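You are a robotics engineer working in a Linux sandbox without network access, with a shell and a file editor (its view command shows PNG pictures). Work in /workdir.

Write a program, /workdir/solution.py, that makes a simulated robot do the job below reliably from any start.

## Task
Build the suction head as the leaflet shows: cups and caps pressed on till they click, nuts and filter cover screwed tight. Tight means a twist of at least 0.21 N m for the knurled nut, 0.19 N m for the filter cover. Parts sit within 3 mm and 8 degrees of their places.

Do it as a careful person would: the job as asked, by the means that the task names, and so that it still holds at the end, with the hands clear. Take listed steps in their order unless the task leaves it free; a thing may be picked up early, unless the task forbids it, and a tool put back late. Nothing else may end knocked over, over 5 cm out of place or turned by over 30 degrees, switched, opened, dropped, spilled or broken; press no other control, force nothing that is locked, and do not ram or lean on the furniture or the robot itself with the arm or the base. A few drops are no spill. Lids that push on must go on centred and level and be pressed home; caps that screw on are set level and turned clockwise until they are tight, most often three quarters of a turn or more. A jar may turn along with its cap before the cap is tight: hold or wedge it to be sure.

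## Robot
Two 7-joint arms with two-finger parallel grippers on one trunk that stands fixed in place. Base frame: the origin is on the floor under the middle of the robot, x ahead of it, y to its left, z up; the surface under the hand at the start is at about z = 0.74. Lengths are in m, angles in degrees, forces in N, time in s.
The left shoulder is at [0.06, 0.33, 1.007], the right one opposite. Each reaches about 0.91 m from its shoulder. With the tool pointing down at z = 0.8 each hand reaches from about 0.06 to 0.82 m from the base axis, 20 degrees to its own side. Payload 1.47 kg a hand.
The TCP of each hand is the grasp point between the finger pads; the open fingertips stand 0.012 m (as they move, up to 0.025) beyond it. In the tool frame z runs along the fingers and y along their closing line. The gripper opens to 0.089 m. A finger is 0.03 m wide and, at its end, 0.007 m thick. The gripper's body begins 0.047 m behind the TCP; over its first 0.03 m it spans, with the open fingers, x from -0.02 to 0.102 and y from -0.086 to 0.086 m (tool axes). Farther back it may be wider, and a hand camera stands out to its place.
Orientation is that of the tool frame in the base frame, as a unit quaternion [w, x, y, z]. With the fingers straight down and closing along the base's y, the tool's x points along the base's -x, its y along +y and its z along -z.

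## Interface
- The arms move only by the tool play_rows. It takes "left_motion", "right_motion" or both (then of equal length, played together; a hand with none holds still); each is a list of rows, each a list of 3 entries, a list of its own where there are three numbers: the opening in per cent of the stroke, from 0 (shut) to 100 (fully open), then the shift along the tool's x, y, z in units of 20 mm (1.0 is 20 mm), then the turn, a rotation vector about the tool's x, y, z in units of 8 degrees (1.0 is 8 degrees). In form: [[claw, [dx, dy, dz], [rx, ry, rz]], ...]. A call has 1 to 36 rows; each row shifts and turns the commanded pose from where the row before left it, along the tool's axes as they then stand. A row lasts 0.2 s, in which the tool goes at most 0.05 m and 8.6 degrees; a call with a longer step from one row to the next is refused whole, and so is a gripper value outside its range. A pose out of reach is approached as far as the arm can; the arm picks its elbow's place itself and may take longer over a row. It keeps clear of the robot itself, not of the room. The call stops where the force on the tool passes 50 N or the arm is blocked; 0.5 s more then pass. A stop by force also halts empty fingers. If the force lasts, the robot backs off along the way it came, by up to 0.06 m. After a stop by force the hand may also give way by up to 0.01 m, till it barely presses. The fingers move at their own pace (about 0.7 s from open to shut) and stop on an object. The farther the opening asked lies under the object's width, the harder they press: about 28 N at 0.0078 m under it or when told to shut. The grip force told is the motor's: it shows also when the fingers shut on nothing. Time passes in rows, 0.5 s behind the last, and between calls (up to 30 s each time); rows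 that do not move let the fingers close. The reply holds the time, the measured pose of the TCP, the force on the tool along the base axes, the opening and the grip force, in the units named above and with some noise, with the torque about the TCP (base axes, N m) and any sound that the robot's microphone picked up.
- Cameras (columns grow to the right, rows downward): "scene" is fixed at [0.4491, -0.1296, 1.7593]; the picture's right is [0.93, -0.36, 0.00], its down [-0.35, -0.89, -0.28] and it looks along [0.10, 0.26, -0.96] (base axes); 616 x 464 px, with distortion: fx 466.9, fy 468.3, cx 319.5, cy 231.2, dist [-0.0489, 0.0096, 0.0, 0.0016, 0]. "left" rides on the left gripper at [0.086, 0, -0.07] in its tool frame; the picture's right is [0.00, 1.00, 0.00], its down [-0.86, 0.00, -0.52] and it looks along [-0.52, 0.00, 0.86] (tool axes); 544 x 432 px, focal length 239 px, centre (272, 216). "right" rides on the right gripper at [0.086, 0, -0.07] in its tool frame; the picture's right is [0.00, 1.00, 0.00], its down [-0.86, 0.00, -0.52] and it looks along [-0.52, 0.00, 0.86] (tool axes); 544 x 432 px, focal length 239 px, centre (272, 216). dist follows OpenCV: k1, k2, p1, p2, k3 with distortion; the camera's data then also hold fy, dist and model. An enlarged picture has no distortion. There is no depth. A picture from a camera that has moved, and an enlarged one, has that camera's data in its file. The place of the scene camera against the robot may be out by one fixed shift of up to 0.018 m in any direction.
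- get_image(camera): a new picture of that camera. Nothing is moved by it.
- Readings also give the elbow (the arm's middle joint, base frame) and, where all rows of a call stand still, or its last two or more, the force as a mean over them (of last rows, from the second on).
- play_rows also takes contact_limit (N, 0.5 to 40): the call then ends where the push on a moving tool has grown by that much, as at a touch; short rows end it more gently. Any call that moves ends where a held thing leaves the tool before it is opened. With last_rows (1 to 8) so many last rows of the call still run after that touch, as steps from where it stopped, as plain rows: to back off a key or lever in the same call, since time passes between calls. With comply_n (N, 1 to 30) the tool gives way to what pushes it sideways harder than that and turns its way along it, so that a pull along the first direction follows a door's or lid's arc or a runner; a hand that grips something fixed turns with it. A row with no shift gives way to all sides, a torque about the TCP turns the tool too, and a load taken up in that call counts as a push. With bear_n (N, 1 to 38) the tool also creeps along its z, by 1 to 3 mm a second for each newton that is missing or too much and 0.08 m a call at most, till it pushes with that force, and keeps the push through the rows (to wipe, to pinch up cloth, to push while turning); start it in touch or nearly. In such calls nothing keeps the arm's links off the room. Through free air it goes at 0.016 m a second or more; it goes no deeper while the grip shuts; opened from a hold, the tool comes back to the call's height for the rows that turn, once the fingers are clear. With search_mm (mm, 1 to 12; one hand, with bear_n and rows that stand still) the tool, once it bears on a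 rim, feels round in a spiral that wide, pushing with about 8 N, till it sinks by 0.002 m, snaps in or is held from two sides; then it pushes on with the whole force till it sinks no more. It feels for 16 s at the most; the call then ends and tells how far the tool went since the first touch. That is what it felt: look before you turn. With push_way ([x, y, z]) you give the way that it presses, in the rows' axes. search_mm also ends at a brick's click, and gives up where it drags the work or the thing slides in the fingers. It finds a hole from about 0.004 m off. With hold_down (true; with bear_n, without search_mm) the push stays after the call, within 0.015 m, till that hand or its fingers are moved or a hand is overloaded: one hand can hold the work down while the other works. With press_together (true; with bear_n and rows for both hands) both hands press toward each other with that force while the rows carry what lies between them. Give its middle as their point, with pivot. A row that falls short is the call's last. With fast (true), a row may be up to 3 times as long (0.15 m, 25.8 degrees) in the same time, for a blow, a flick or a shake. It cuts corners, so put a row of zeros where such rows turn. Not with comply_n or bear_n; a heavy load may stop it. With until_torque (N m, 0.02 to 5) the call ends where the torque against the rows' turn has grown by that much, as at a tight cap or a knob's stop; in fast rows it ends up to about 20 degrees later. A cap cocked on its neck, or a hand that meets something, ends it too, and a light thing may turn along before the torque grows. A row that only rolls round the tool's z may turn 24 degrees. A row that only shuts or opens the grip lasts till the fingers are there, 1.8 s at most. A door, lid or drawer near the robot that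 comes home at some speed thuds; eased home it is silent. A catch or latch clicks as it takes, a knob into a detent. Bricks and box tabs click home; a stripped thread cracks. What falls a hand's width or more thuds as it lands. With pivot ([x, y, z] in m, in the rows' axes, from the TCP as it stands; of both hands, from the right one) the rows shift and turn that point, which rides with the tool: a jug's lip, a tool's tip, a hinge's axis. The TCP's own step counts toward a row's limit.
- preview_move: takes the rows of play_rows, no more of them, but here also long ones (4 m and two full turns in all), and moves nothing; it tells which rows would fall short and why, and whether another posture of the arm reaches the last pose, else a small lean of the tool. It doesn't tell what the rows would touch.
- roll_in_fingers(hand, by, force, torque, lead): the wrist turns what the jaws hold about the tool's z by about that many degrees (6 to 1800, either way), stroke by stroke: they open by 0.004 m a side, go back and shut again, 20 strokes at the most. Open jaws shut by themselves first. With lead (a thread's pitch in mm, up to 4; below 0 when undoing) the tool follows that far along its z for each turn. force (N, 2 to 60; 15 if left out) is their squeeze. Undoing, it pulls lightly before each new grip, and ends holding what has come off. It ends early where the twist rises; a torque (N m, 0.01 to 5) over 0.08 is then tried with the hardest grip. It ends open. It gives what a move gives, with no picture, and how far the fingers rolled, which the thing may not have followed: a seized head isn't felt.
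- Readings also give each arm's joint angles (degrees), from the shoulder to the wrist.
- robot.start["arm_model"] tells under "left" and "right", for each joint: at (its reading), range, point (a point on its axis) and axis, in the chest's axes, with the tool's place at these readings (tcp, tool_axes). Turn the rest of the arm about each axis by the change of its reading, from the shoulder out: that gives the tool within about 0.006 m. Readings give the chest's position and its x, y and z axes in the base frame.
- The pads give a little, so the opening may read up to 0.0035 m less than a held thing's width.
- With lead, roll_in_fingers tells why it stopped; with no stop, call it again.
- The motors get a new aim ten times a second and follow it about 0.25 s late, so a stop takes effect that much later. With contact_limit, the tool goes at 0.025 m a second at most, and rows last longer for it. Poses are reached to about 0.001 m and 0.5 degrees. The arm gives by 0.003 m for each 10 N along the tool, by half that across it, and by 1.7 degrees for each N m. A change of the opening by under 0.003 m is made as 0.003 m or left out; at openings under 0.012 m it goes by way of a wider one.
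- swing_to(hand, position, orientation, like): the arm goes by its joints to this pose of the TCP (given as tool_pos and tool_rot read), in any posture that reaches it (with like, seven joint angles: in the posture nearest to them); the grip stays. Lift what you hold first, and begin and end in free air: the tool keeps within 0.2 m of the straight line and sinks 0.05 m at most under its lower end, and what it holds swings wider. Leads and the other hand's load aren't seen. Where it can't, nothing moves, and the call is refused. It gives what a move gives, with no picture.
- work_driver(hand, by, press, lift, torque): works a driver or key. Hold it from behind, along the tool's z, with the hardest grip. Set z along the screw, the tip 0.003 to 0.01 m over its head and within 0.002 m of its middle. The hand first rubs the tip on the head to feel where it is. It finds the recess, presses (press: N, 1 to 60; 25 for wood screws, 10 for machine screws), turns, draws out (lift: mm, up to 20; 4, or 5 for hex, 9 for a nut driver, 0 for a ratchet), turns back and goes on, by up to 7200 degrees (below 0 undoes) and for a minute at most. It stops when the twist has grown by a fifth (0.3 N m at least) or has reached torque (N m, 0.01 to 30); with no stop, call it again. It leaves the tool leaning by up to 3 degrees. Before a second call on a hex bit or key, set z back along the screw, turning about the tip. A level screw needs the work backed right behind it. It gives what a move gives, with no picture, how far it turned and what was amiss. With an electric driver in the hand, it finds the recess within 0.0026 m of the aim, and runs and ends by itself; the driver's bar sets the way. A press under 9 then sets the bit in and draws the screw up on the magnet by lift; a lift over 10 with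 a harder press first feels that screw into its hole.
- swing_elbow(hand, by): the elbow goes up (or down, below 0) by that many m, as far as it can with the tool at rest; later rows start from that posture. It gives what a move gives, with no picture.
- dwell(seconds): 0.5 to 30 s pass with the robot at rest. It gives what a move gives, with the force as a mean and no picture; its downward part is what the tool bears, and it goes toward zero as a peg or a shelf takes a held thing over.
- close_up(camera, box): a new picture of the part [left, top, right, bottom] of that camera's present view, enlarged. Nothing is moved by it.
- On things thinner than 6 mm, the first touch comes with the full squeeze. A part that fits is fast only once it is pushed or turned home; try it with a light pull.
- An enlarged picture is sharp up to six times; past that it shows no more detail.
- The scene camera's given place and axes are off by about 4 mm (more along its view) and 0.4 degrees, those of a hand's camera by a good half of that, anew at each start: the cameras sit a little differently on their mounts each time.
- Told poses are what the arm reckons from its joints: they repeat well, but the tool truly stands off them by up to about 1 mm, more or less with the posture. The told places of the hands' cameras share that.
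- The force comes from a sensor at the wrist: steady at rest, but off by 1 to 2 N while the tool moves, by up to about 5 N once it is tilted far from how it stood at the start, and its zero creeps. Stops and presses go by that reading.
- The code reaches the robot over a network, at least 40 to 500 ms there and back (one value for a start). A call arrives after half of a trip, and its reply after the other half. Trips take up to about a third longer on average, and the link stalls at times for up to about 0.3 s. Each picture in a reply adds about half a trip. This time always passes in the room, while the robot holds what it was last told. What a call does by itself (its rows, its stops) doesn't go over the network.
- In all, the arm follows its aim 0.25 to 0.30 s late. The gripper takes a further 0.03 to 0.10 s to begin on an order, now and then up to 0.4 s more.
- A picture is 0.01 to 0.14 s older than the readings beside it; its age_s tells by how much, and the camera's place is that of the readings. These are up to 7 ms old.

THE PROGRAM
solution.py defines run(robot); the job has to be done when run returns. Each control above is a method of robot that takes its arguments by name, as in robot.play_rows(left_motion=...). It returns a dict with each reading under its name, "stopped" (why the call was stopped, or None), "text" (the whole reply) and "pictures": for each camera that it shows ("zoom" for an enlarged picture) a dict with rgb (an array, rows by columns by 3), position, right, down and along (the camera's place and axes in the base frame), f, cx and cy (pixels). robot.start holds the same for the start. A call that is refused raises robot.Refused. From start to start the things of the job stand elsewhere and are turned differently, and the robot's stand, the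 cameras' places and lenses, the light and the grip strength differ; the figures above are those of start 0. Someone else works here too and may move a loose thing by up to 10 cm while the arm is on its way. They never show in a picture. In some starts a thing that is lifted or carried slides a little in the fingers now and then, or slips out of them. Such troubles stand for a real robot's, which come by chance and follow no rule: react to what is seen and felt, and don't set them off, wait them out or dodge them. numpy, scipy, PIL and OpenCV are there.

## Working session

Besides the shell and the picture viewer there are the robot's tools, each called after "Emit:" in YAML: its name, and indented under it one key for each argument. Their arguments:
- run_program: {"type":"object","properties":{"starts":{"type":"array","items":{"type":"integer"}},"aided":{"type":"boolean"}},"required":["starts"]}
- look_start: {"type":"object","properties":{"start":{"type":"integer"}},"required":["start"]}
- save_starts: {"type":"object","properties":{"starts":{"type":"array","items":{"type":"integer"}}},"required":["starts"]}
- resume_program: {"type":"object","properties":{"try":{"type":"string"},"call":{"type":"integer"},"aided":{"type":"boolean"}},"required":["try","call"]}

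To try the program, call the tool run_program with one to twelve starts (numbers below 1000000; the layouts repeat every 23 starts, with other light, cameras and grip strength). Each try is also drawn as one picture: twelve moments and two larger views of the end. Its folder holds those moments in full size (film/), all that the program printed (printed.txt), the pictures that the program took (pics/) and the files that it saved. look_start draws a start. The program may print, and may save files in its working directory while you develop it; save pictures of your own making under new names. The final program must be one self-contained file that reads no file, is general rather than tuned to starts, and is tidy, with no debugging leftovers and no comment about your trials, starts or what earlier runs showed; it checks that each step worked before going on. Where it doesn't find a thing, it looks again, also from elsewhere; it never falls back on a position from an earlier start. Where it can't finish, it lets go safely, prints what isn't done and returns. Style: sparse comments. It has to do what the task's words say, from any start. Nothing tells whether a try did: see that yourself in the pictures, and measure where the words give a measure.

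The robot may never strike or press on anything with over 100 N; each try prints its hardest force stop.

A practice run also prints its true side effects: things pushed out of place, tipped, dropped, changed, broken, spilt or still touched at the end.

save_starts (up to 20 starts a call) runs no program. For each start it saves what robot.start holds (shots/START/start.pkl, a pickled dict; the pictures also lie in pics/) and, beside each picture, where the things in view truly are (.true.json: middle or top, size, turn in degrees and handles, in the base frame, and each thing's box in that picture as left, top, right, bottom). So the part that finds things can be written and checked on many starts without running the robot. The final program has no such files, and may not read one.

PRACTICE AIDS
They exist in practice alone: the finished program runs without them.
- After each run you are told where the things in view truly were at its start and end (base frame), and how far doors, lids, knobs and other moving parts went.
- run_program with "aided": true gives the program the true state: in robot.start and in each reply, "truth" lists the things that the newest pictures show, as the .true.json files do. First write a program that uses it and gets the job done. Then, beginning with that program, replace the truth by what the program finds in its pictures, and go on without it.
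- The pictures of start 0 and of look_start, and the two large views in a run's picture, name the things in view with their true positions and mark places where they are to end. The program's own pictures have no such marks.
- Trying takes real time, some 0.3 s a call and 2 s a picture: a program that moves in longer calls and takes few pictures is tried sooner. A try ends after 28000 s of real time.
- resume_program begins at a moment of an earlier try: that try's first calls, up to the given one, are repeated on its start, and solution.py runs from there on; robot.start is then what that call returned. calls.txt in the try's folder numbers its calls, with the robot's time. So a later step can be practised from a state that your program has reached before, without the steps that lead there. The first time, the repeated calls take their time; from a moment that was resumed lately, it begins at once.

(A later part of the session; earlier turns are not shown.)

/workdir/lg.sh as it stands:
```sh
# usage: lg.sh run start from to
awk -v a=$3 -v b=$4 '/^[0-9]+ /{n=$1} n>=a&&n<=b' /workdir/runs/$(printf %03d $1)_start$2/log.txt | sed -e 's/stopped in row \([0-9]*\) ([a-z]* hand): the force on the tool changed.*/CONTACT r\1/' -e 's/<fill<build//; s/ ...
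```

```bash
cd /workdir && for s in 104 110 107; do grep "roll<screw\|<twist" runs/013_start$s/log.txt | sed -e 's/play<//; s/<fit<fill//; s/<screw//;s/<fit//' | awk '{ if ($0 ~ /roll/) {i=index($0,"['"'"'"); printf "\nROLL %s :: ", substr($0,i,150)} else {match($0,/Tz [-0-9.]+/); printf "%s ", substr($0,RSTART+3,RLENGTH-3)} }'; done; echo; sh lg.sh 13 110 480 499 150 | grep -v "look<.*F \["
```

```text
ROLL ['fingers rolled: 1090.0', 'strokes: 7'] :: 
ROLL ['fingers rolled: 900.0', 'strokes: 6'] :: 
ROLL ['fingers rolled: 183.0', 'strokes: 4', 'stopped: the twist at the wrist rose to the torque asked for'] :: 0.0 0.04 0.24 0.22 0.15 0.24 0.15 0.2 0.17 0.26 0.14 0.27 
ROLL ['fingers rolled: 1100.0', 'strokes: 7'] :: 
ROLL ['fingers rolled: 900.0', 'strokes: 6'] :: 
ROLL ['fingers rolled: 133.0', 'strokes: 3', 'stopped: the twist at the wrist rose to the torque asked for'] :: 0.0 -0.02 0.19 0.14 0.25 0.2 0.11 0.26 0.26 0.16 0.32 
ROLL ['fingers rolled: 1140.0', 'strokes: 7'] :: 
ROLL ['fingers rolled: 133.0', 'strokes: 3', 'stopped: the twist at the wrist rose to the torque asked for'] :: -0.02 -0.02 0.33 
ROLL ['fingers rolled: 1100.0', 'strokes: 7'] :: 
ROLL ['fingers rolled: 900.0', 'strokes: 6'] :: 
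ROLL ['fingers rolled: 133.0', 'strokes: 3', 'stopped: the twist at the wrist rose to the torque asked for'] :: -0.01 -0.07 0.22 0.2 0.14 0.25 0.19 0.1 0.23 0.26 
ROLL ['fingers rolled: 890.0', 'strokes: 6'] :: 
ROLL ['fingers rolled: 940.0', 'strokes: 6'] :: 
ROLL ['fingers rolled: 309.0', 'strokes: 4', 'stopped: the twist at the wrist rose to the torque asked for'] :: -0.03 -0.1 0.27 
ROLL ['fingers rolled: 1060.0', 'strokes: 7'] :: 
ROLL ['fingers rolled: 1.0', 'strokes: 2', 'stopped: the twist at the wrist rose to the torque asked for'] :: 0.0 0.0 0.32 
ROLL ['fingers rolled: 1100.0', 'strokes: 7'] :: 
ROLL ['fingers rolled: 900.0', 'strokes: 6'] :: 
ROLL ['fingers rolled: 132.0', 'strokes: 3', 'stopped: the twist at the wrist rose to the torque asked for'] :: 0.0 0.04 0.26 0.24 0.18 0.2 0.2 0.2 0.13 0.17 0.32 
ROLL ['fingers rolled: 930.0', 'strokes: 6'] :: 
ROLL ['fingers rolled: 900.0', 'strokes: 6'] :: 
ROLL ['fingers rolled: 309.0', 'strokes: 4', 'stopped: the twist at the wrist rose to the torque asked for'] :: -0.01 0.07 0.21 0.18 0.2 0.2 0.15 0.23 0.22 0.25 0.22 0.16 0.25 0.32 
480 t910 r move<feel<take [ 0.6542 -0.1986 0.785 ] F [-0.4, 0.1, 0.1] Tz 0.01 g 0.0576 0.1 
481 t912 r grip<take [ 0.6542 -0.1987 0.7851] F [-0.4, 0.1, 0.2] Tz 0.01 g 0.042 27.8 
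482 t913 r move<lift<take [ 0.6541 -0.1981 0.8449] F [-0.4, 0.1, -0.2] Tz 0.01 g 0.042 27.3 
483 t914 r move<go<travel [ 0.6541 -0.1982 0.8847] F [-0.6, -0.1, -0.5] Tz 0.0 g 0.042 27.8 
484 t915 r swing<travel<insert<fit [ 0.5999 -0.0642 0.888 ] F [-0.5, 0.1, -0.7] Tz 0.0 g 0.042 27.5 [25, 29, 2, 90, -1, 60, 27] 
486 r look<has_slid<insert<fit pic 68
487 t917 r move<go<insert [ 0.5999 -0.0646 0.8715] F [-0.5, 0.2, -0.2] Tz 0.0 g 0.042 27.8 
488 t921 r move<feel<insert [ 0.5983 -0.0646 0.8294] F [-2.6, -0.5, -1.6] Tz 0.01 g 0.0415 27.9 ['CONTACT r15
489 t922 r move<feel<insert [ 0.5983 -0.0646 0.8294] F [-3.4, -0.3, -0.3] Tz -0.01 g 0.0415 27.9 ['CONTACT r2
490 t986 r roll<screw [ 0.5998 -0.0649 0.826 ] F [-0.2, 0.1, 0.0] Tz 0.01 g 0.0617 0.1 [48, 36, -26, 94, 18, 53, 175] ['fingers rolled: 1060.0', 'stro
491 t1007 r roll<screw [ 0.5999 -0.0647 0.8264] F [-0.2, 0.2, 0.1] Tz 0.0 g 0.0617 0.0 [21, 34, 6, 95, -5, 51, 18] ['fingers rolled: 1.0', 'strokes: 2
492 t1008 r move<twist<screw [ 0.5999 -0.0647 0.8264] F [-0.2, 0.0, 0.0] Tz 0.0 g 0.0617 0.0 
493 t1010 r grip<twist<screw [ 0.5999 -0.0646 0.8265] F [-0.2, 0.2, 0.1] Tz 0.0 g 0.0415 28.1 
494 t1010 r move<twist<screw [ 0.5999 -0.0646 0.8265] F [-0.1, -0.1, 0.1] Tz 0.32 g 0.0415 27.8 
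 turned 1160 torque 0.320
495 t1012 r grip<screw<fit [ 0.5999 -0.0647 0.8265] F [-0.3, 0.1, 0.1] Tz 0.01 g 0.0595 0.0 
496 t1013 r move<lift<screw [ 0.5995 -0.0649 0.8855] F [-0.2, 0.1, -0.3] Tz 0.0 g 0.0595 0.0 
498 r look<is_on pic 69
 share filter cover 0.67
## Fitted: filter cover.
499 t1017 r swing<travel<park<clear_off [ 0.3008 -0.5994 1.0196] F [-0.1, 0.3, 0.0] Tz 0.0 g 0.0595 0.1 [-49, -23, 0, 130, 0, 72, -48] 
## The suction head is built.
left [-0.0007 -0.0049 -0.0021 -0.0035 -0.0002 -0.0002] Plate(xy=array([0.5993, 0.0744]), yaw=np.float64(-0.08417716214981963))
right [ 0.0025 -0.0001 -0.0033 0.0005 -0.0016 -0.0023] Plate(xy=array([0.5999, 0.0755]), yaw=np.float64(0.02350055715294188))
```

```bash
cd /workdir && wc -l src/*.py && cat src/a_head.py src/b_vision.py
```

```text
  196 src/a_head.py
  317 src/b_vision.py
  205 src/c_arm.py
  275 src/d_plan.py
  464 src/e_job.py
   53 src/z_dev.py
 1510 total
"""Builds the suction head: stop bar, nuts, caps, spacer rings, cups, air filter, filter cover."""
import itertools
from dataclasses import dataclass, replace
from functools import cached_property, lru_cache

import cv2
import numpy as np
from scipy import ndimage
from scipy.optimize import least_squares
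from scipy.spatial.transform import Rotation

TABLE = 0.74
UP = np.array([0.0, 0.0, 1.0])
STROKE = 0.0888
FINGERTIP = 0.025
CAMERA = np.array([0.086, 0.0, -0.07])
CAMERA_AXES = np.array([[0, -0.8557, -0.5175], [1, 0, 0], [0, -0.5175, 0.8557]])

# The manifold plate, measured from the middle of its six nipples; heights are in the base frame.
NIPPLES = np.array([(x, y) for y in (0, 0.06, -0.06) for x in (0.03, -0.03)])
STUDS = np.array([(0.034, 0.12), (-0.034, 0.12)])
PIN = np.array([0.0, -0.14])
PLATE_LOW, PLATE_HIGH = np.array([-0.054, -0.1875]), np.array([0.054, 0.139])
PLATE_TOP = 0.778
NIPPLE_TIP = 0.8055
PIN_TIP = 0.809


class Retry(Exception):
    """A step went wrong in a way that a fresh look and another go may mend."""


class GiveUp(Exception):
    """The job cannot be finished."""


def about(axis, degrees):
    return Rotation.from_euler(axis, degrees, degrees=True).as_matrix()


@lru_cache(maxsize=4096)
def facing(yaw, lean=0):
    """Tool pointing down, camera on the -x side at yaw 0; a positive lean raises the camera."""
    return about('z', yaw) @ np.diag([-1.0, 1, -1]) @ about('y', lean)


def bearing(v):
    return float(np.degrees(np.arctan2(v[1], v[0])))


def angle_between(a, b):
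    return float(np.degrees(np.arccos(np.clip((np.trace(a.T @ b) - 1) / 2, -1, 1))))


def norm(v):
    return np.linalg.norm(v, axis=-1)


def grid(*axes):
    return np.array(list(itertools.product(*axes)), float)


def revolve(profile, n=32):
    a = np.arange(n) * 2 * np.pi / n
    return np.vstack([np.c_[r * np.cos(a), r * np.sin(a), np.full(n, z)] for r, z in profile])


@dataclass(eq=False)
class Kind:
    name: str
    count: int
    width: float
    height: float
    hue: tuple              # range of the colour's direction from that of the table, degrees
    strength: tuple         # range of its distance from that of the table
    hold_at: float          # height of the fingertips over the part's underside
    outer: np.ndarray
    inner: np.ndarray = None    # what always shows, where the rest may blend into the table
    sided: bool = False
    screws: bool = False


PALE = dict(hue=(95, 175), strength=(0.13, 0.55))
BAR = Kind('stop bar', 1, 0.024, 0.016, (165, 240), (0.3, 9), 0.002,
           grid((-0.053, 0.053), (-0.012, 0.012), (-0.008, 0.008)))
NUT = Kind('knurled nut', 2, 0.028, 0.017, (-66, -8), (0.24, 9), 0.004,
           revolve([(0.008, -0.0085), (0.014, -0.0025), (0.014, 0.0085)]), sided=True, screws=True)
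CAP = Kind('blanking cap', 2, 0.017, 0.027, (-8, 45), (0.38, 9), 0.010,
           revolve([(0.0085, -0.0135), (0.0085, 0.0115), (0.0065, 0.0135)]), sided=True)
RING = Kind('spacer ring', 4, 0.020, 0.012, hold_at=0.002, **PALE,
            outer=revolve([(0.01, -0.006), (0.01, 0.006)]), inner=revolve([(0.01, 0.006)]))
CUP = Kind('suction cup', 4, 0.034, 0.034, (105, 165), (0.58, 9), 0.009,
           revolve([(0.009, -0.017), (0.0144, -0.0017), (0.017, 0.017)]), sided=True)
FILTER = Kind('air filter', 1, 0.023, 0.034, (-120, -66), (0.35, 9), 0.015,
              revolve([(0.0115, -0.017), (0.0115, 0.017)]))
COVER = Kind('filter cover', 1, 0.046, 0.053, hold_at=0.020, sided=True, screws=True, **PALE,
             outer=revolve([(0.023, -0.0265), (0.023, -0.0125), (0.021, 0.021), (0.017, 0.0265)]),
             inner=revolve([(0.0225, -0.0265), (0.0225, -0.0125), (0.017, 0.0265)]))
KINDS = (BAR, NUT, CAP, RING, CUP, FILTER, COVER)


@dataclass(eq=False)
class Part:
    kind: Kind
    centre: np.ndarray
    frame: np.ndarray       # z along the part's axis, x along the bar
    doubt: float = 0.0

    def points(self, model=None):
        return self.centre + (self.kind.outer if model is None else model) @ self.frame.T

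    def moved(self, p, R):
        return replace(self, centre=p + R @ self.centre, frame=R @ self.frame)

    def seen_from(self, p, R):
        return self.moved(-R.T @ p, R.T)

    @property
    def lying(self):
        return abs(self.frame[2, 2]) < 0.7

    @property
    def ready(self):
        return not self.lying and (self.frame[2, 2] > 0 or not self.kind.sided)

    @property
    def bottom(self):
        return self.points()[:, 2].min()

    def posts(self):
        """Upright cylinders (x, y, radius, top) that cover the part."""
        top, r = self.points()[:, 2].max(), self.kind.width / 2
        if self.kind is BAR:
            line, r = np.outer(np.linspace(-0.046, 0.046, 9), self.frame[:, 0]), r + 0.0015
        elif self.lying:
            line = np.outer(np.array([-1, 0, 1]) * max(self.kind.height / 2 - r / 2, 0), self.frame[:, 2])
            r += 0.001
        else:
            line = np.zeros((1, 3))
        return [(x, y, r, top) for x, y, _ in self.centre + line]


def resting(kind, xy, yaw, tip, floor):
    """A part on a level surface, tipped over by 0, 90 or 180 degrees."""
    frame = about('z', yaw) @ about('x' if kind is BAR else 'y', tip)
    return Part(kind, np.array([xy[0], xy[1], floor - (kind.outer @ frame[2]).min()]), frame)


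@dataclass
class Plate:
    xy: np.ndarray
    yaw: float

    @cached_property
    def frame(self):
        return about('z', self.yaw)

    def at(self, local, z):
        xy = self.xy + np.asarray(local) @ self.frame[:2, :2].T
        return np.concatenate([xy, np.full(xy.shape[:-1] + (1,), z)], axis=-1)

    def outside(self, points):
        """Level distance from the plate's edge."""
        local = (points[..., :2] - self.xy) @ self.frame[:2, :2]
        return norm(np.maximum(np.maximum(PLATE_LOW - local, local - PLATE_HIGH), 0))

    def block(self):
        corners = grid(*zip(PLATE_LOW, PLATE_HIGH))
        return np.vstack([self.at(corners, PLATE_TOP), self.at(corners, PLATE_TOP - 0.015)])

    def pins(self):
        shape = revolve([(0.0105, PLATE_TOP), (0.0105, 0.784), (0.005, PIN_TIP)], 8)
        return [self.at(xy, 0) + shape for xy in (*NIPPLES, *STUDS, PIN)]


@dataclass
class Leaflet:
    ends: np.ndarray        # of its lower edge, right to left

    @cached_property
    def axes(self):
        along = (self.ends[1] - self.ends[0]) / norm(self.ends[1] - self.ends[0])
        return along, np.cross(along, UP)

    def distance(self, points):
        along, back = self.axes
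        d = points - self.ends[0]
        side = np.maximum(-d @ along, (points - self.ends[1]) @ along)
        front = d[:, 2] * np.sin(np.radians(25)) - d @ back * np.cos(np.radians(25))
        return np.hypot(np.maximum(side, 0), np.maximum(front, 0))

    def sheet(self):
        return np.vstack([self.ends, self.ends + 0.12 * self.axes[1] + 0.17 * UP,
                          self.ends + 0.2 * self.axes[1]])


# ---------------------------------------------------------------- seeing

WAYS = np.array([(np.cos(a), np.sin(a)) for a in np.arange(32) * np.pi / 16])


def finger_boxes(gap):
    tip = FINGERTIP - 0.013 * (max(gap - 0.025, 0) / 0.064) ** 2
    y = gap / 2
    for s in (-1, 1):
        yield grid((-0.015, 0.015), (s * y, s * (y + 0.007)), (tip - 0.014, tip))
        yield grid((-0.015, 0.015), (s * y, s * (y + 0.0135)), (tip - 0.04, tip - 0.014))
        yield np.vstack([grid((-0.02, 0.02), (s * y, s * (y + 0.022)), (tip - 0.034,)),
                         grid((-0.02, 0.02), (0, s * (y + 0.05)), (-0.05,))])


class Camera:
    """A hand camera: the error of its mount and the colour that the table has in it."""

    def __init__(self):
        self.mount = np.zeros(6)
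        self.slack = 0.006
        self.wood = None


class View:
    def __init__(self, picture, camera, tool, gap):
        self.picture, self.camera, self.tool, self.gap = picture, camera, tool, gap
        self.f = float(picture['f'])
        self.middle = np.array([picture['cx'], picture['cy']]) - 0.5
        self.shape = picture['rgb'].shape[:2]
        self.pixel = max(1.0, self.f / 400)
        self.remount(camera.mount)

    def remount(self, mount):
        """Places the camera by the tool's pose, so that what is seen and where the hand goes agree."""
        p, R = self.tool
        self.position = p + R @ (CAMERA + mount[3:])
        self.axes = R @ CAMERA_AXES @ Rotation.from_rotvec(mount[:3]).as_matrix()

    def project(self, points):
        d = (points - self.position) @ self.axes
        return self.middle + self.f * d[..., :2] / np.maximum(d[..., 2:], 0.01)

    def hit(self, uv, z):
        d = ((uv - self.middle) / self.f) @ self.axes[:, :2].T + self.axes[:, 2]
        return self.position + d * (z - self.position[2]) / np.minimum(d[..., 2:], -0.01)

    def scale(self, point):
        """Metres per pixel at that point."""
        return max((point - self.position) @ self.axes[:, 2], 0.01) / self.f

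    def sample(self, image, points, outside=0):
        u, v = np.moveaxis(np.rint(self.project(points)).astype(int), -1, 0)
        h, w = self.shape
        inside = (u >= 0) & (u < w) & (v >= 0) & (v < h)
        return np.where(inside, image[v.clip(0, h - 1), u.clip(0, w - 1)], outside)

    def cover(self, solids, grow=0.0):
        """Mask of the convex hulls of these point sets, each widened by `grow` metres."""
        mask = np.zeros(self.shape, np.uint8)
        for points in solids:
            hull = cv2.convexHull(np.rint(self.project(points).clip(-9000, 9000)).astype(np.int32))
            cv2.fillConvexPoly(mask, hull, 1)
            width = int(2 * grow / self.scale(points.mean(0)))
            if width:
                cv2.polylines(mask, [hull], True, 1, min(width, 250))
        return mask > 0

    @cached_property
    def logs(self):
        smooth = cv2.GaussianBlur(self.picture['rgb'].astype(np.float32), (0, 0), 0.6 * self.pixel)
        r, g, b = np.moveaxis(np.log(smooth + 5), -1, 0)
        return np.dstack([r - g, b - g, g])

    def table_colour(self):
        return np.median(self.logs[~self.fingers()], axis=0)

    @cached_property
    def tint(self):
        d = self.logs - self.camera.wood
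        return np.degrees(np.arctan2(d[..., 1], d[..., 0])), np.hypot(d[..., 0], d[..., 1])

    def coloured(self, hue, strength):
        h, s = self.tint
        return ((h - hue[0]) % 360 < hue[1] - hue[0]) & (s > strength[0]) & (s < strength[1])

    def fingers(self):
        p, R = self.tool
        return self.cover([p + box @ R.T for box in finger_boxes(self.gap)], self.camera.slack)

    def blobs(self, mask, least):
        """Pixel coordinates of each patch of at least that area, largest first."""
        size = int(2 * self.pixel)
        mask = cv2.morphologyEx(mask.astype(np.uint8), cv2.MORPH_OPEN, np.ones((size | 1,) * 2, np.uint8)) \
            if self.pixel > 1 else mask.astype(np.uint8)
        n, labels, stats, _ = cv2.connectedComponentsWithStats(mask)
        order = sorted((i for i in range(1, n) if stats[i, 4] >= least), key=lambda i: -stats[i, 4])
        return [np.argwhere(labels == i)[:, ::-1].astype(float) for i in order]


class Outline:
    """How far a patch reaches in each direction, and where that is its own edge, not a hidden one."""

    def __init__(self, view, pixels, hidden):
        self.view = view
        hull = cv2.convexHull(pixels.astype(np.float32))[:, 0]
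        reach = hull @ WAYS.T
        self.reach = reach.max(0) + 0.5
        self.middle, self.area = pixels.mean(0), len(pixels)
        hidden = cv2.dilate(np.pad(hidden, 1, constant_values=True).astype(np.uint8),
                            np.ones((int(4 * view.pixel) | 1,) * 2, np.uint8))
        u, v = hull[reach.argmax(0)].astype(int).T
        self.free = hidden[v + 1, u + 1] == 0

    def misfit(self, part, swell=0.0):
        def reach(model):
            return (self.view.project(part.points(model)) @ WAYS.T).max(0) + swell

        outer = reach(part.kind.outer)
        inner = outer if part.kind.inner is None or not part.ready else reach(part.kind.inner)
        inner = np.where(self.free, inner, -np.inf)
        return np.clip(self.reach, inner, outer) - self.reach + 0.05 * (outer - self.reach) * self.free

    def fit(self, make, start):
        """The best part from make(parameters); its doubt is the misfit that is left, in metres."""
        blur = self.view.pixel

        def residuals(x):
            return np.append(self.misfit(make(x[:-1]), x[-1]), 1.5 * x[-1])

        x = least_squares(residuals, np.append(start, 0.0), loss='soft_l1', f_scale=blur, x_scale='jac',
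                          max_nfev=25, ftol=1e-3).x
        part = make(x[:-1])
        part.doubt = np.sqrt((residuals(x) ** 2).sum() / max(self.free.sum(), 1)) * self.view.scale(part.centre)
        return part


def is_hollow(view, cap):
    """Whether a standing cap shows its dark bore."""
    top, red = cap.centre + cap.kind.height / 2 * UP, view.logs[..., 0] + view.logs[..., 2]
    middle, rim = (np.median(view.sample(red, top + revolve([(r, 0)], 12))) for r in (0.002, 0.0062))
    return middle < rim - 0.4


def identify(outline, kind, floor):
    """The resting pose of this kind of part that explains the outline, or None."""
    view = outline.view
    middle = view.hit(outline.middle, floor + kind.height / 2)
    scale = view.scale(middle)
    span = (outline.reach[:16] + outline.reach[16:]) * scale
    size = norm(np.ptp(kind.outer, axis=0))
    if outline.free.sum() < 11 or not 0.3 * size < span.max() < 1.5 * size:
        return None

    def posed(tip, yaw=None):
        if yaw is None:
            return outline.fit(lambda x: resting(kind, x, 0, tip, floor), middle[:2])
        return outline.fit(lambda x: resting(kind, x[:2], x[2], tip, floor), [*middle[:2], yaw])

    long_way = bearing(view.hit(outline.middle + 5 * WAYS[span.argmax()], middle[2]) - middle)
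    limit = 0.0005 + 0.6 * scale
    if kind is BAR:
        found = [posed(0, long_way), posed(90, long_way)]
    else:
        found = [posed(0)]
        if kind.sided:
            found.append(posed(180))
        if kind is CAP or found[0].doubt > 0.6 * limit:
            turns = (0, 180) if kind is CAP else (0, 90, 180, 270) if kind.sided else (0, 90)
            found += [posed(90, long_way + turn) for turn in turns]
    best = min(found, key=lambda p: p.doubt + (0 if p.ready or kind is CAP else 0.3 * limit))
    footprint = np.minimum(*(np.ptp(view.project(best.points()), axis=0),) * 2).prod()
    if best.doubt > limit or outline.area < 0.12 * footprint:
        return None
    if kind is CAP and not best.lying:
        best = posed(180 if is_hollow(view, best) else 0)
    best.doubt += scale * (0.3 + 3 * (1 - outline.free.mean()))
    return best


def find_plate(views):
    """A first guess at the plate from its brass nipples and its longer end."""
    spots = []
    for view in views:
        for pixels in view.blobs(view.coloured((-120, -50), (0.3, 9)) & ~view.fingers(), 12):
            point = view.hit(pixels.mean(0), PLATE_TOP + 0.01)
            if len(pixels) * view.scale(point) ** 2 < 0.0008:
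                spots.append(point[:2])
    spots = np.array(spots).reshape(-1, 2)
    marks = np.vstack([NIPPLES, PIN])
    ends = grid((-0.04, -0.02, 0.02, 0.04), (-0.172, -0.16, 0.16, 0.172))
    metal = [view.coloured(**PALE) & ~view.fingers() for view in views]
    best, most = None, 5.0
    for a, b in itertools.permutations(spots, 2):
        if abs(norm(b - a) - 0.12) > 0.012:
            continue
        yaw = bearing(b - a) - 90
        for side in (0.03, -0.03):
            plate = Plate((a + b) / 2 + side * about('z', yaw)[:2, 0], yaw)
            off = norm(plate.at(marks, 0)[:, None, :2] - spots).min(1)
            shows = np.any([v.sample(m, plate.at(ends, PLATE_TOP)) for v, m in zip(views, metal)], axis=0)
            score = np.clip(1.2 - off / 0.015, 0, 1).sum() - 3 * np.mean(shows * np.sign(ends[:, 1]))
            if score > most:
                best, most = plate, score
    return best


def find_bores(view, plate):
    """(nipple number, pixel) of each dark bore that shows inside its brass rim."""
    brass = view.coloured((-120, -45), (0.22, 9))
    tips = plate.at(NIPPLES, NIPPLE_TIP)
    found = []
    for pixels in view.blobs(ndimage.binary_fill_holes(brass) & ~brass, 12):
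        point = view.hit(pixels.mean(0), NIPPLE_TIP)
        across = 2 * np.sqrt(len(pixels) / np.pi) * view.scale(point)
        spread = np.linalg.eigvalsh(np.cov(pixels.T))
        compact = len(pixels) / (4 * np.pi * np.sqrt(spread.prod()) + 1e-9)
        i = norm(tips - point).argmin()
        if norm(tips[i] - point) < 0.016 and 0.003 < across < 0.006 and compact > 0.93 and spread[0] > 0.3 * spread[1]:
            found.append((i, pixels.mean(0)))
    return found


def calibrate(sightings, plate):
    """Camera mount, plate and typical error in pixels from (view, bores) taken all round the plate."""
    def residuals(x):
        tips = Plate(x[6:8], x[8]).at(NIPPLES, NIPPLE_TIP)
        out = []
        for view, bores in sightings:
            view.remount(x[:6])
            out += [view.project(tips[i]) - uv for i, uv in bores]
        return np.concatenate(out + [x[:3] / 0.004 * 0.3, x[3:6] / 0.003 * 0.3])

    best = least_squares(residuals, [0] * 6 + [*plate.xy, plate.yaw], loss='soft_l1', f_scale=0.5, x_scale='jac')
    return best.x[:6], Plate(best.x[6:8], best.x[8]), np.median(np.abs(best.fun[:-6]))


def find_leaflet(views, plate):
    """The longest straight edge of paper behind the plate."""
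    xs, ys = np.arange(plate.xy[0] + 0.12, 1.15, 0.002), np.arange(-0.6, 0.6, 0.005)
    points = grid(ys, xs, (TABLE,))[:, [1, 0, 2]].reshape(len(ys), len(xs), 3)
    edge = []
    for view in views:
        bright = view.logs[..., 2] > view.camera.wood[2] - 0.5
        paper = view.sample(view.coloured((90, 180), (0.08, 0.45)) & bright & ~view.fingers(), points)
        paper = ndimage.binary_opening(paper, np.ones((3, 3)))
        edge += [points[i, row.argmax()] for i, row in enumerate(paper) if row.any() and not row[0]]
    edge = np.array(edge).reshape(-1, 3)
    best = edge[:0]
    for slope in np.arange(-0.4, 0.4, 0.01):
        offset = edge[:, 0] - slope * edge[:, 1]
        near = np.abs(offset[:, None] - offset) < 0.004
        if len(edge) and near.sum(1).max() > len(best):
            best = edge[near[near.sum(1).argmax()]]
    if len(best) < 30:
        return None
    line = np.polyfit(best[:, 1], best[:, 0], 1)
    ends = np.percentile(best[:, 1], (1, 99)) + (-0.012, 0.012)
    return Leaflet(np.c_[np.polyval(line, ends) - 0.002, ends, [TABLE] * 2])


def find_parts(view, kinds, plate, leaflet, fitted):
    """Loose parts that show in the view."""
    slack = view.camera.slack
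    fingers = view.fingers()
    block = view.cover([plate.block()], slack)
    paper = view.cover([leaflet.sheet()] if leaflet else [], slack)
    pins = view.cover(plate.pins(), slack)
    built = view.cover([part.points() for part in fitted], slack + 0.001)
    colours = {kind: view.coloured(kind.hue, kind.strength) for kind in (BAR, NUT, CAP, CUP, FILTER)}
    size = int(3 * view.pixel) | 1
    for kind, mask in colours.items():
        colours[kind] = cv2.morphologyEx(mask.astype(np.uint8), cv2.MORPH_OPEN, np.ones((size, size))) > 0
    found = []
    for kind in kinds:
        others = np.any([mask for k, mask in colours.items() if k is not kind], axis=0)
        barred = fingers | built
        if kind in (RING, COVER):
            barred = barred | block | paper | pins | ndimage.binary_dilation(others, iterations=size)
        elif kind in (NUT, FILTER):
            barred = barred | pins
        for pixels in view.blobs(view.coloured(kind.hue, kind.strength) & ~barred, 20 * view.pixel ** 2)[:25]:
            above = view.hit(pixels.mean(0), PLATE_TOP + kind.width / 2)
            floor = PLATE_TOP if plate.outside(above) == 0 else TABLE
            part = identify(Outline(view, pixels, barred | others | pins | (block & (floor == TABLE))), kind, floor)
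            if part is None or not (0.15 < part.centre[0] < 1.0 and abs(part.centre[1]) < 0.7):
                continue
            if leaflet is None or leaflet.distance(part.centre[None])[0] > 0.004:
                found.append(part)
    return found



def slide_in_fingers(view, load, lookalikes):
    """How far a held part shows off its place between the fingers, in metres."""
    p, R = view.tool
    hidden = view.fingers() | view.cover(lookalikes, 0.002) | ~view.cover([load.moved(p, R).points()], 0.012)
    patches = view.blobs(view.coloured(load.kind.hue, load.kind.strength) & ~hidden, 200)
    if not patches:
        return 0.0
    part = Outline(view, patches[0], hidden).fit(lambda x: load.moved(p + x[0] * R[:, 0], R), [0.0])
    return (part.seen_from(p, R).centre - load.centre)[0]


def share_seen(view, part):
    """The share of a part's near side that has the part's colour."""
    kind = part.kind
    if kind is BAR:
        points = part.points(grid((-0.047, -0.02, 0, 0.02, 0.047), (-0.008, 0, 0.008), (0.008,)))
    else:
        across = np.linspace(-1, 1, 5) * (0.002 if kind is RING else 0.25 * kind.width)
        heights = (-0.022, -0.019, -0.016) if kind is COVER else kind.height * np.array([0.1, 0.25, 0.4])
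        near = about('z', bearing(view.position - part.centre))
        points = part.centre + grid(((0.48 if kind is COVER else 0.36) * kind.width,), across, heights) @ near.T
    dark = view.logs[..., 2] < view.camera.wood[2] - 0.8
    return view.sample(dark if kind is COVER else view.coloured(kind.hue, kind.strength), points).mean()
```

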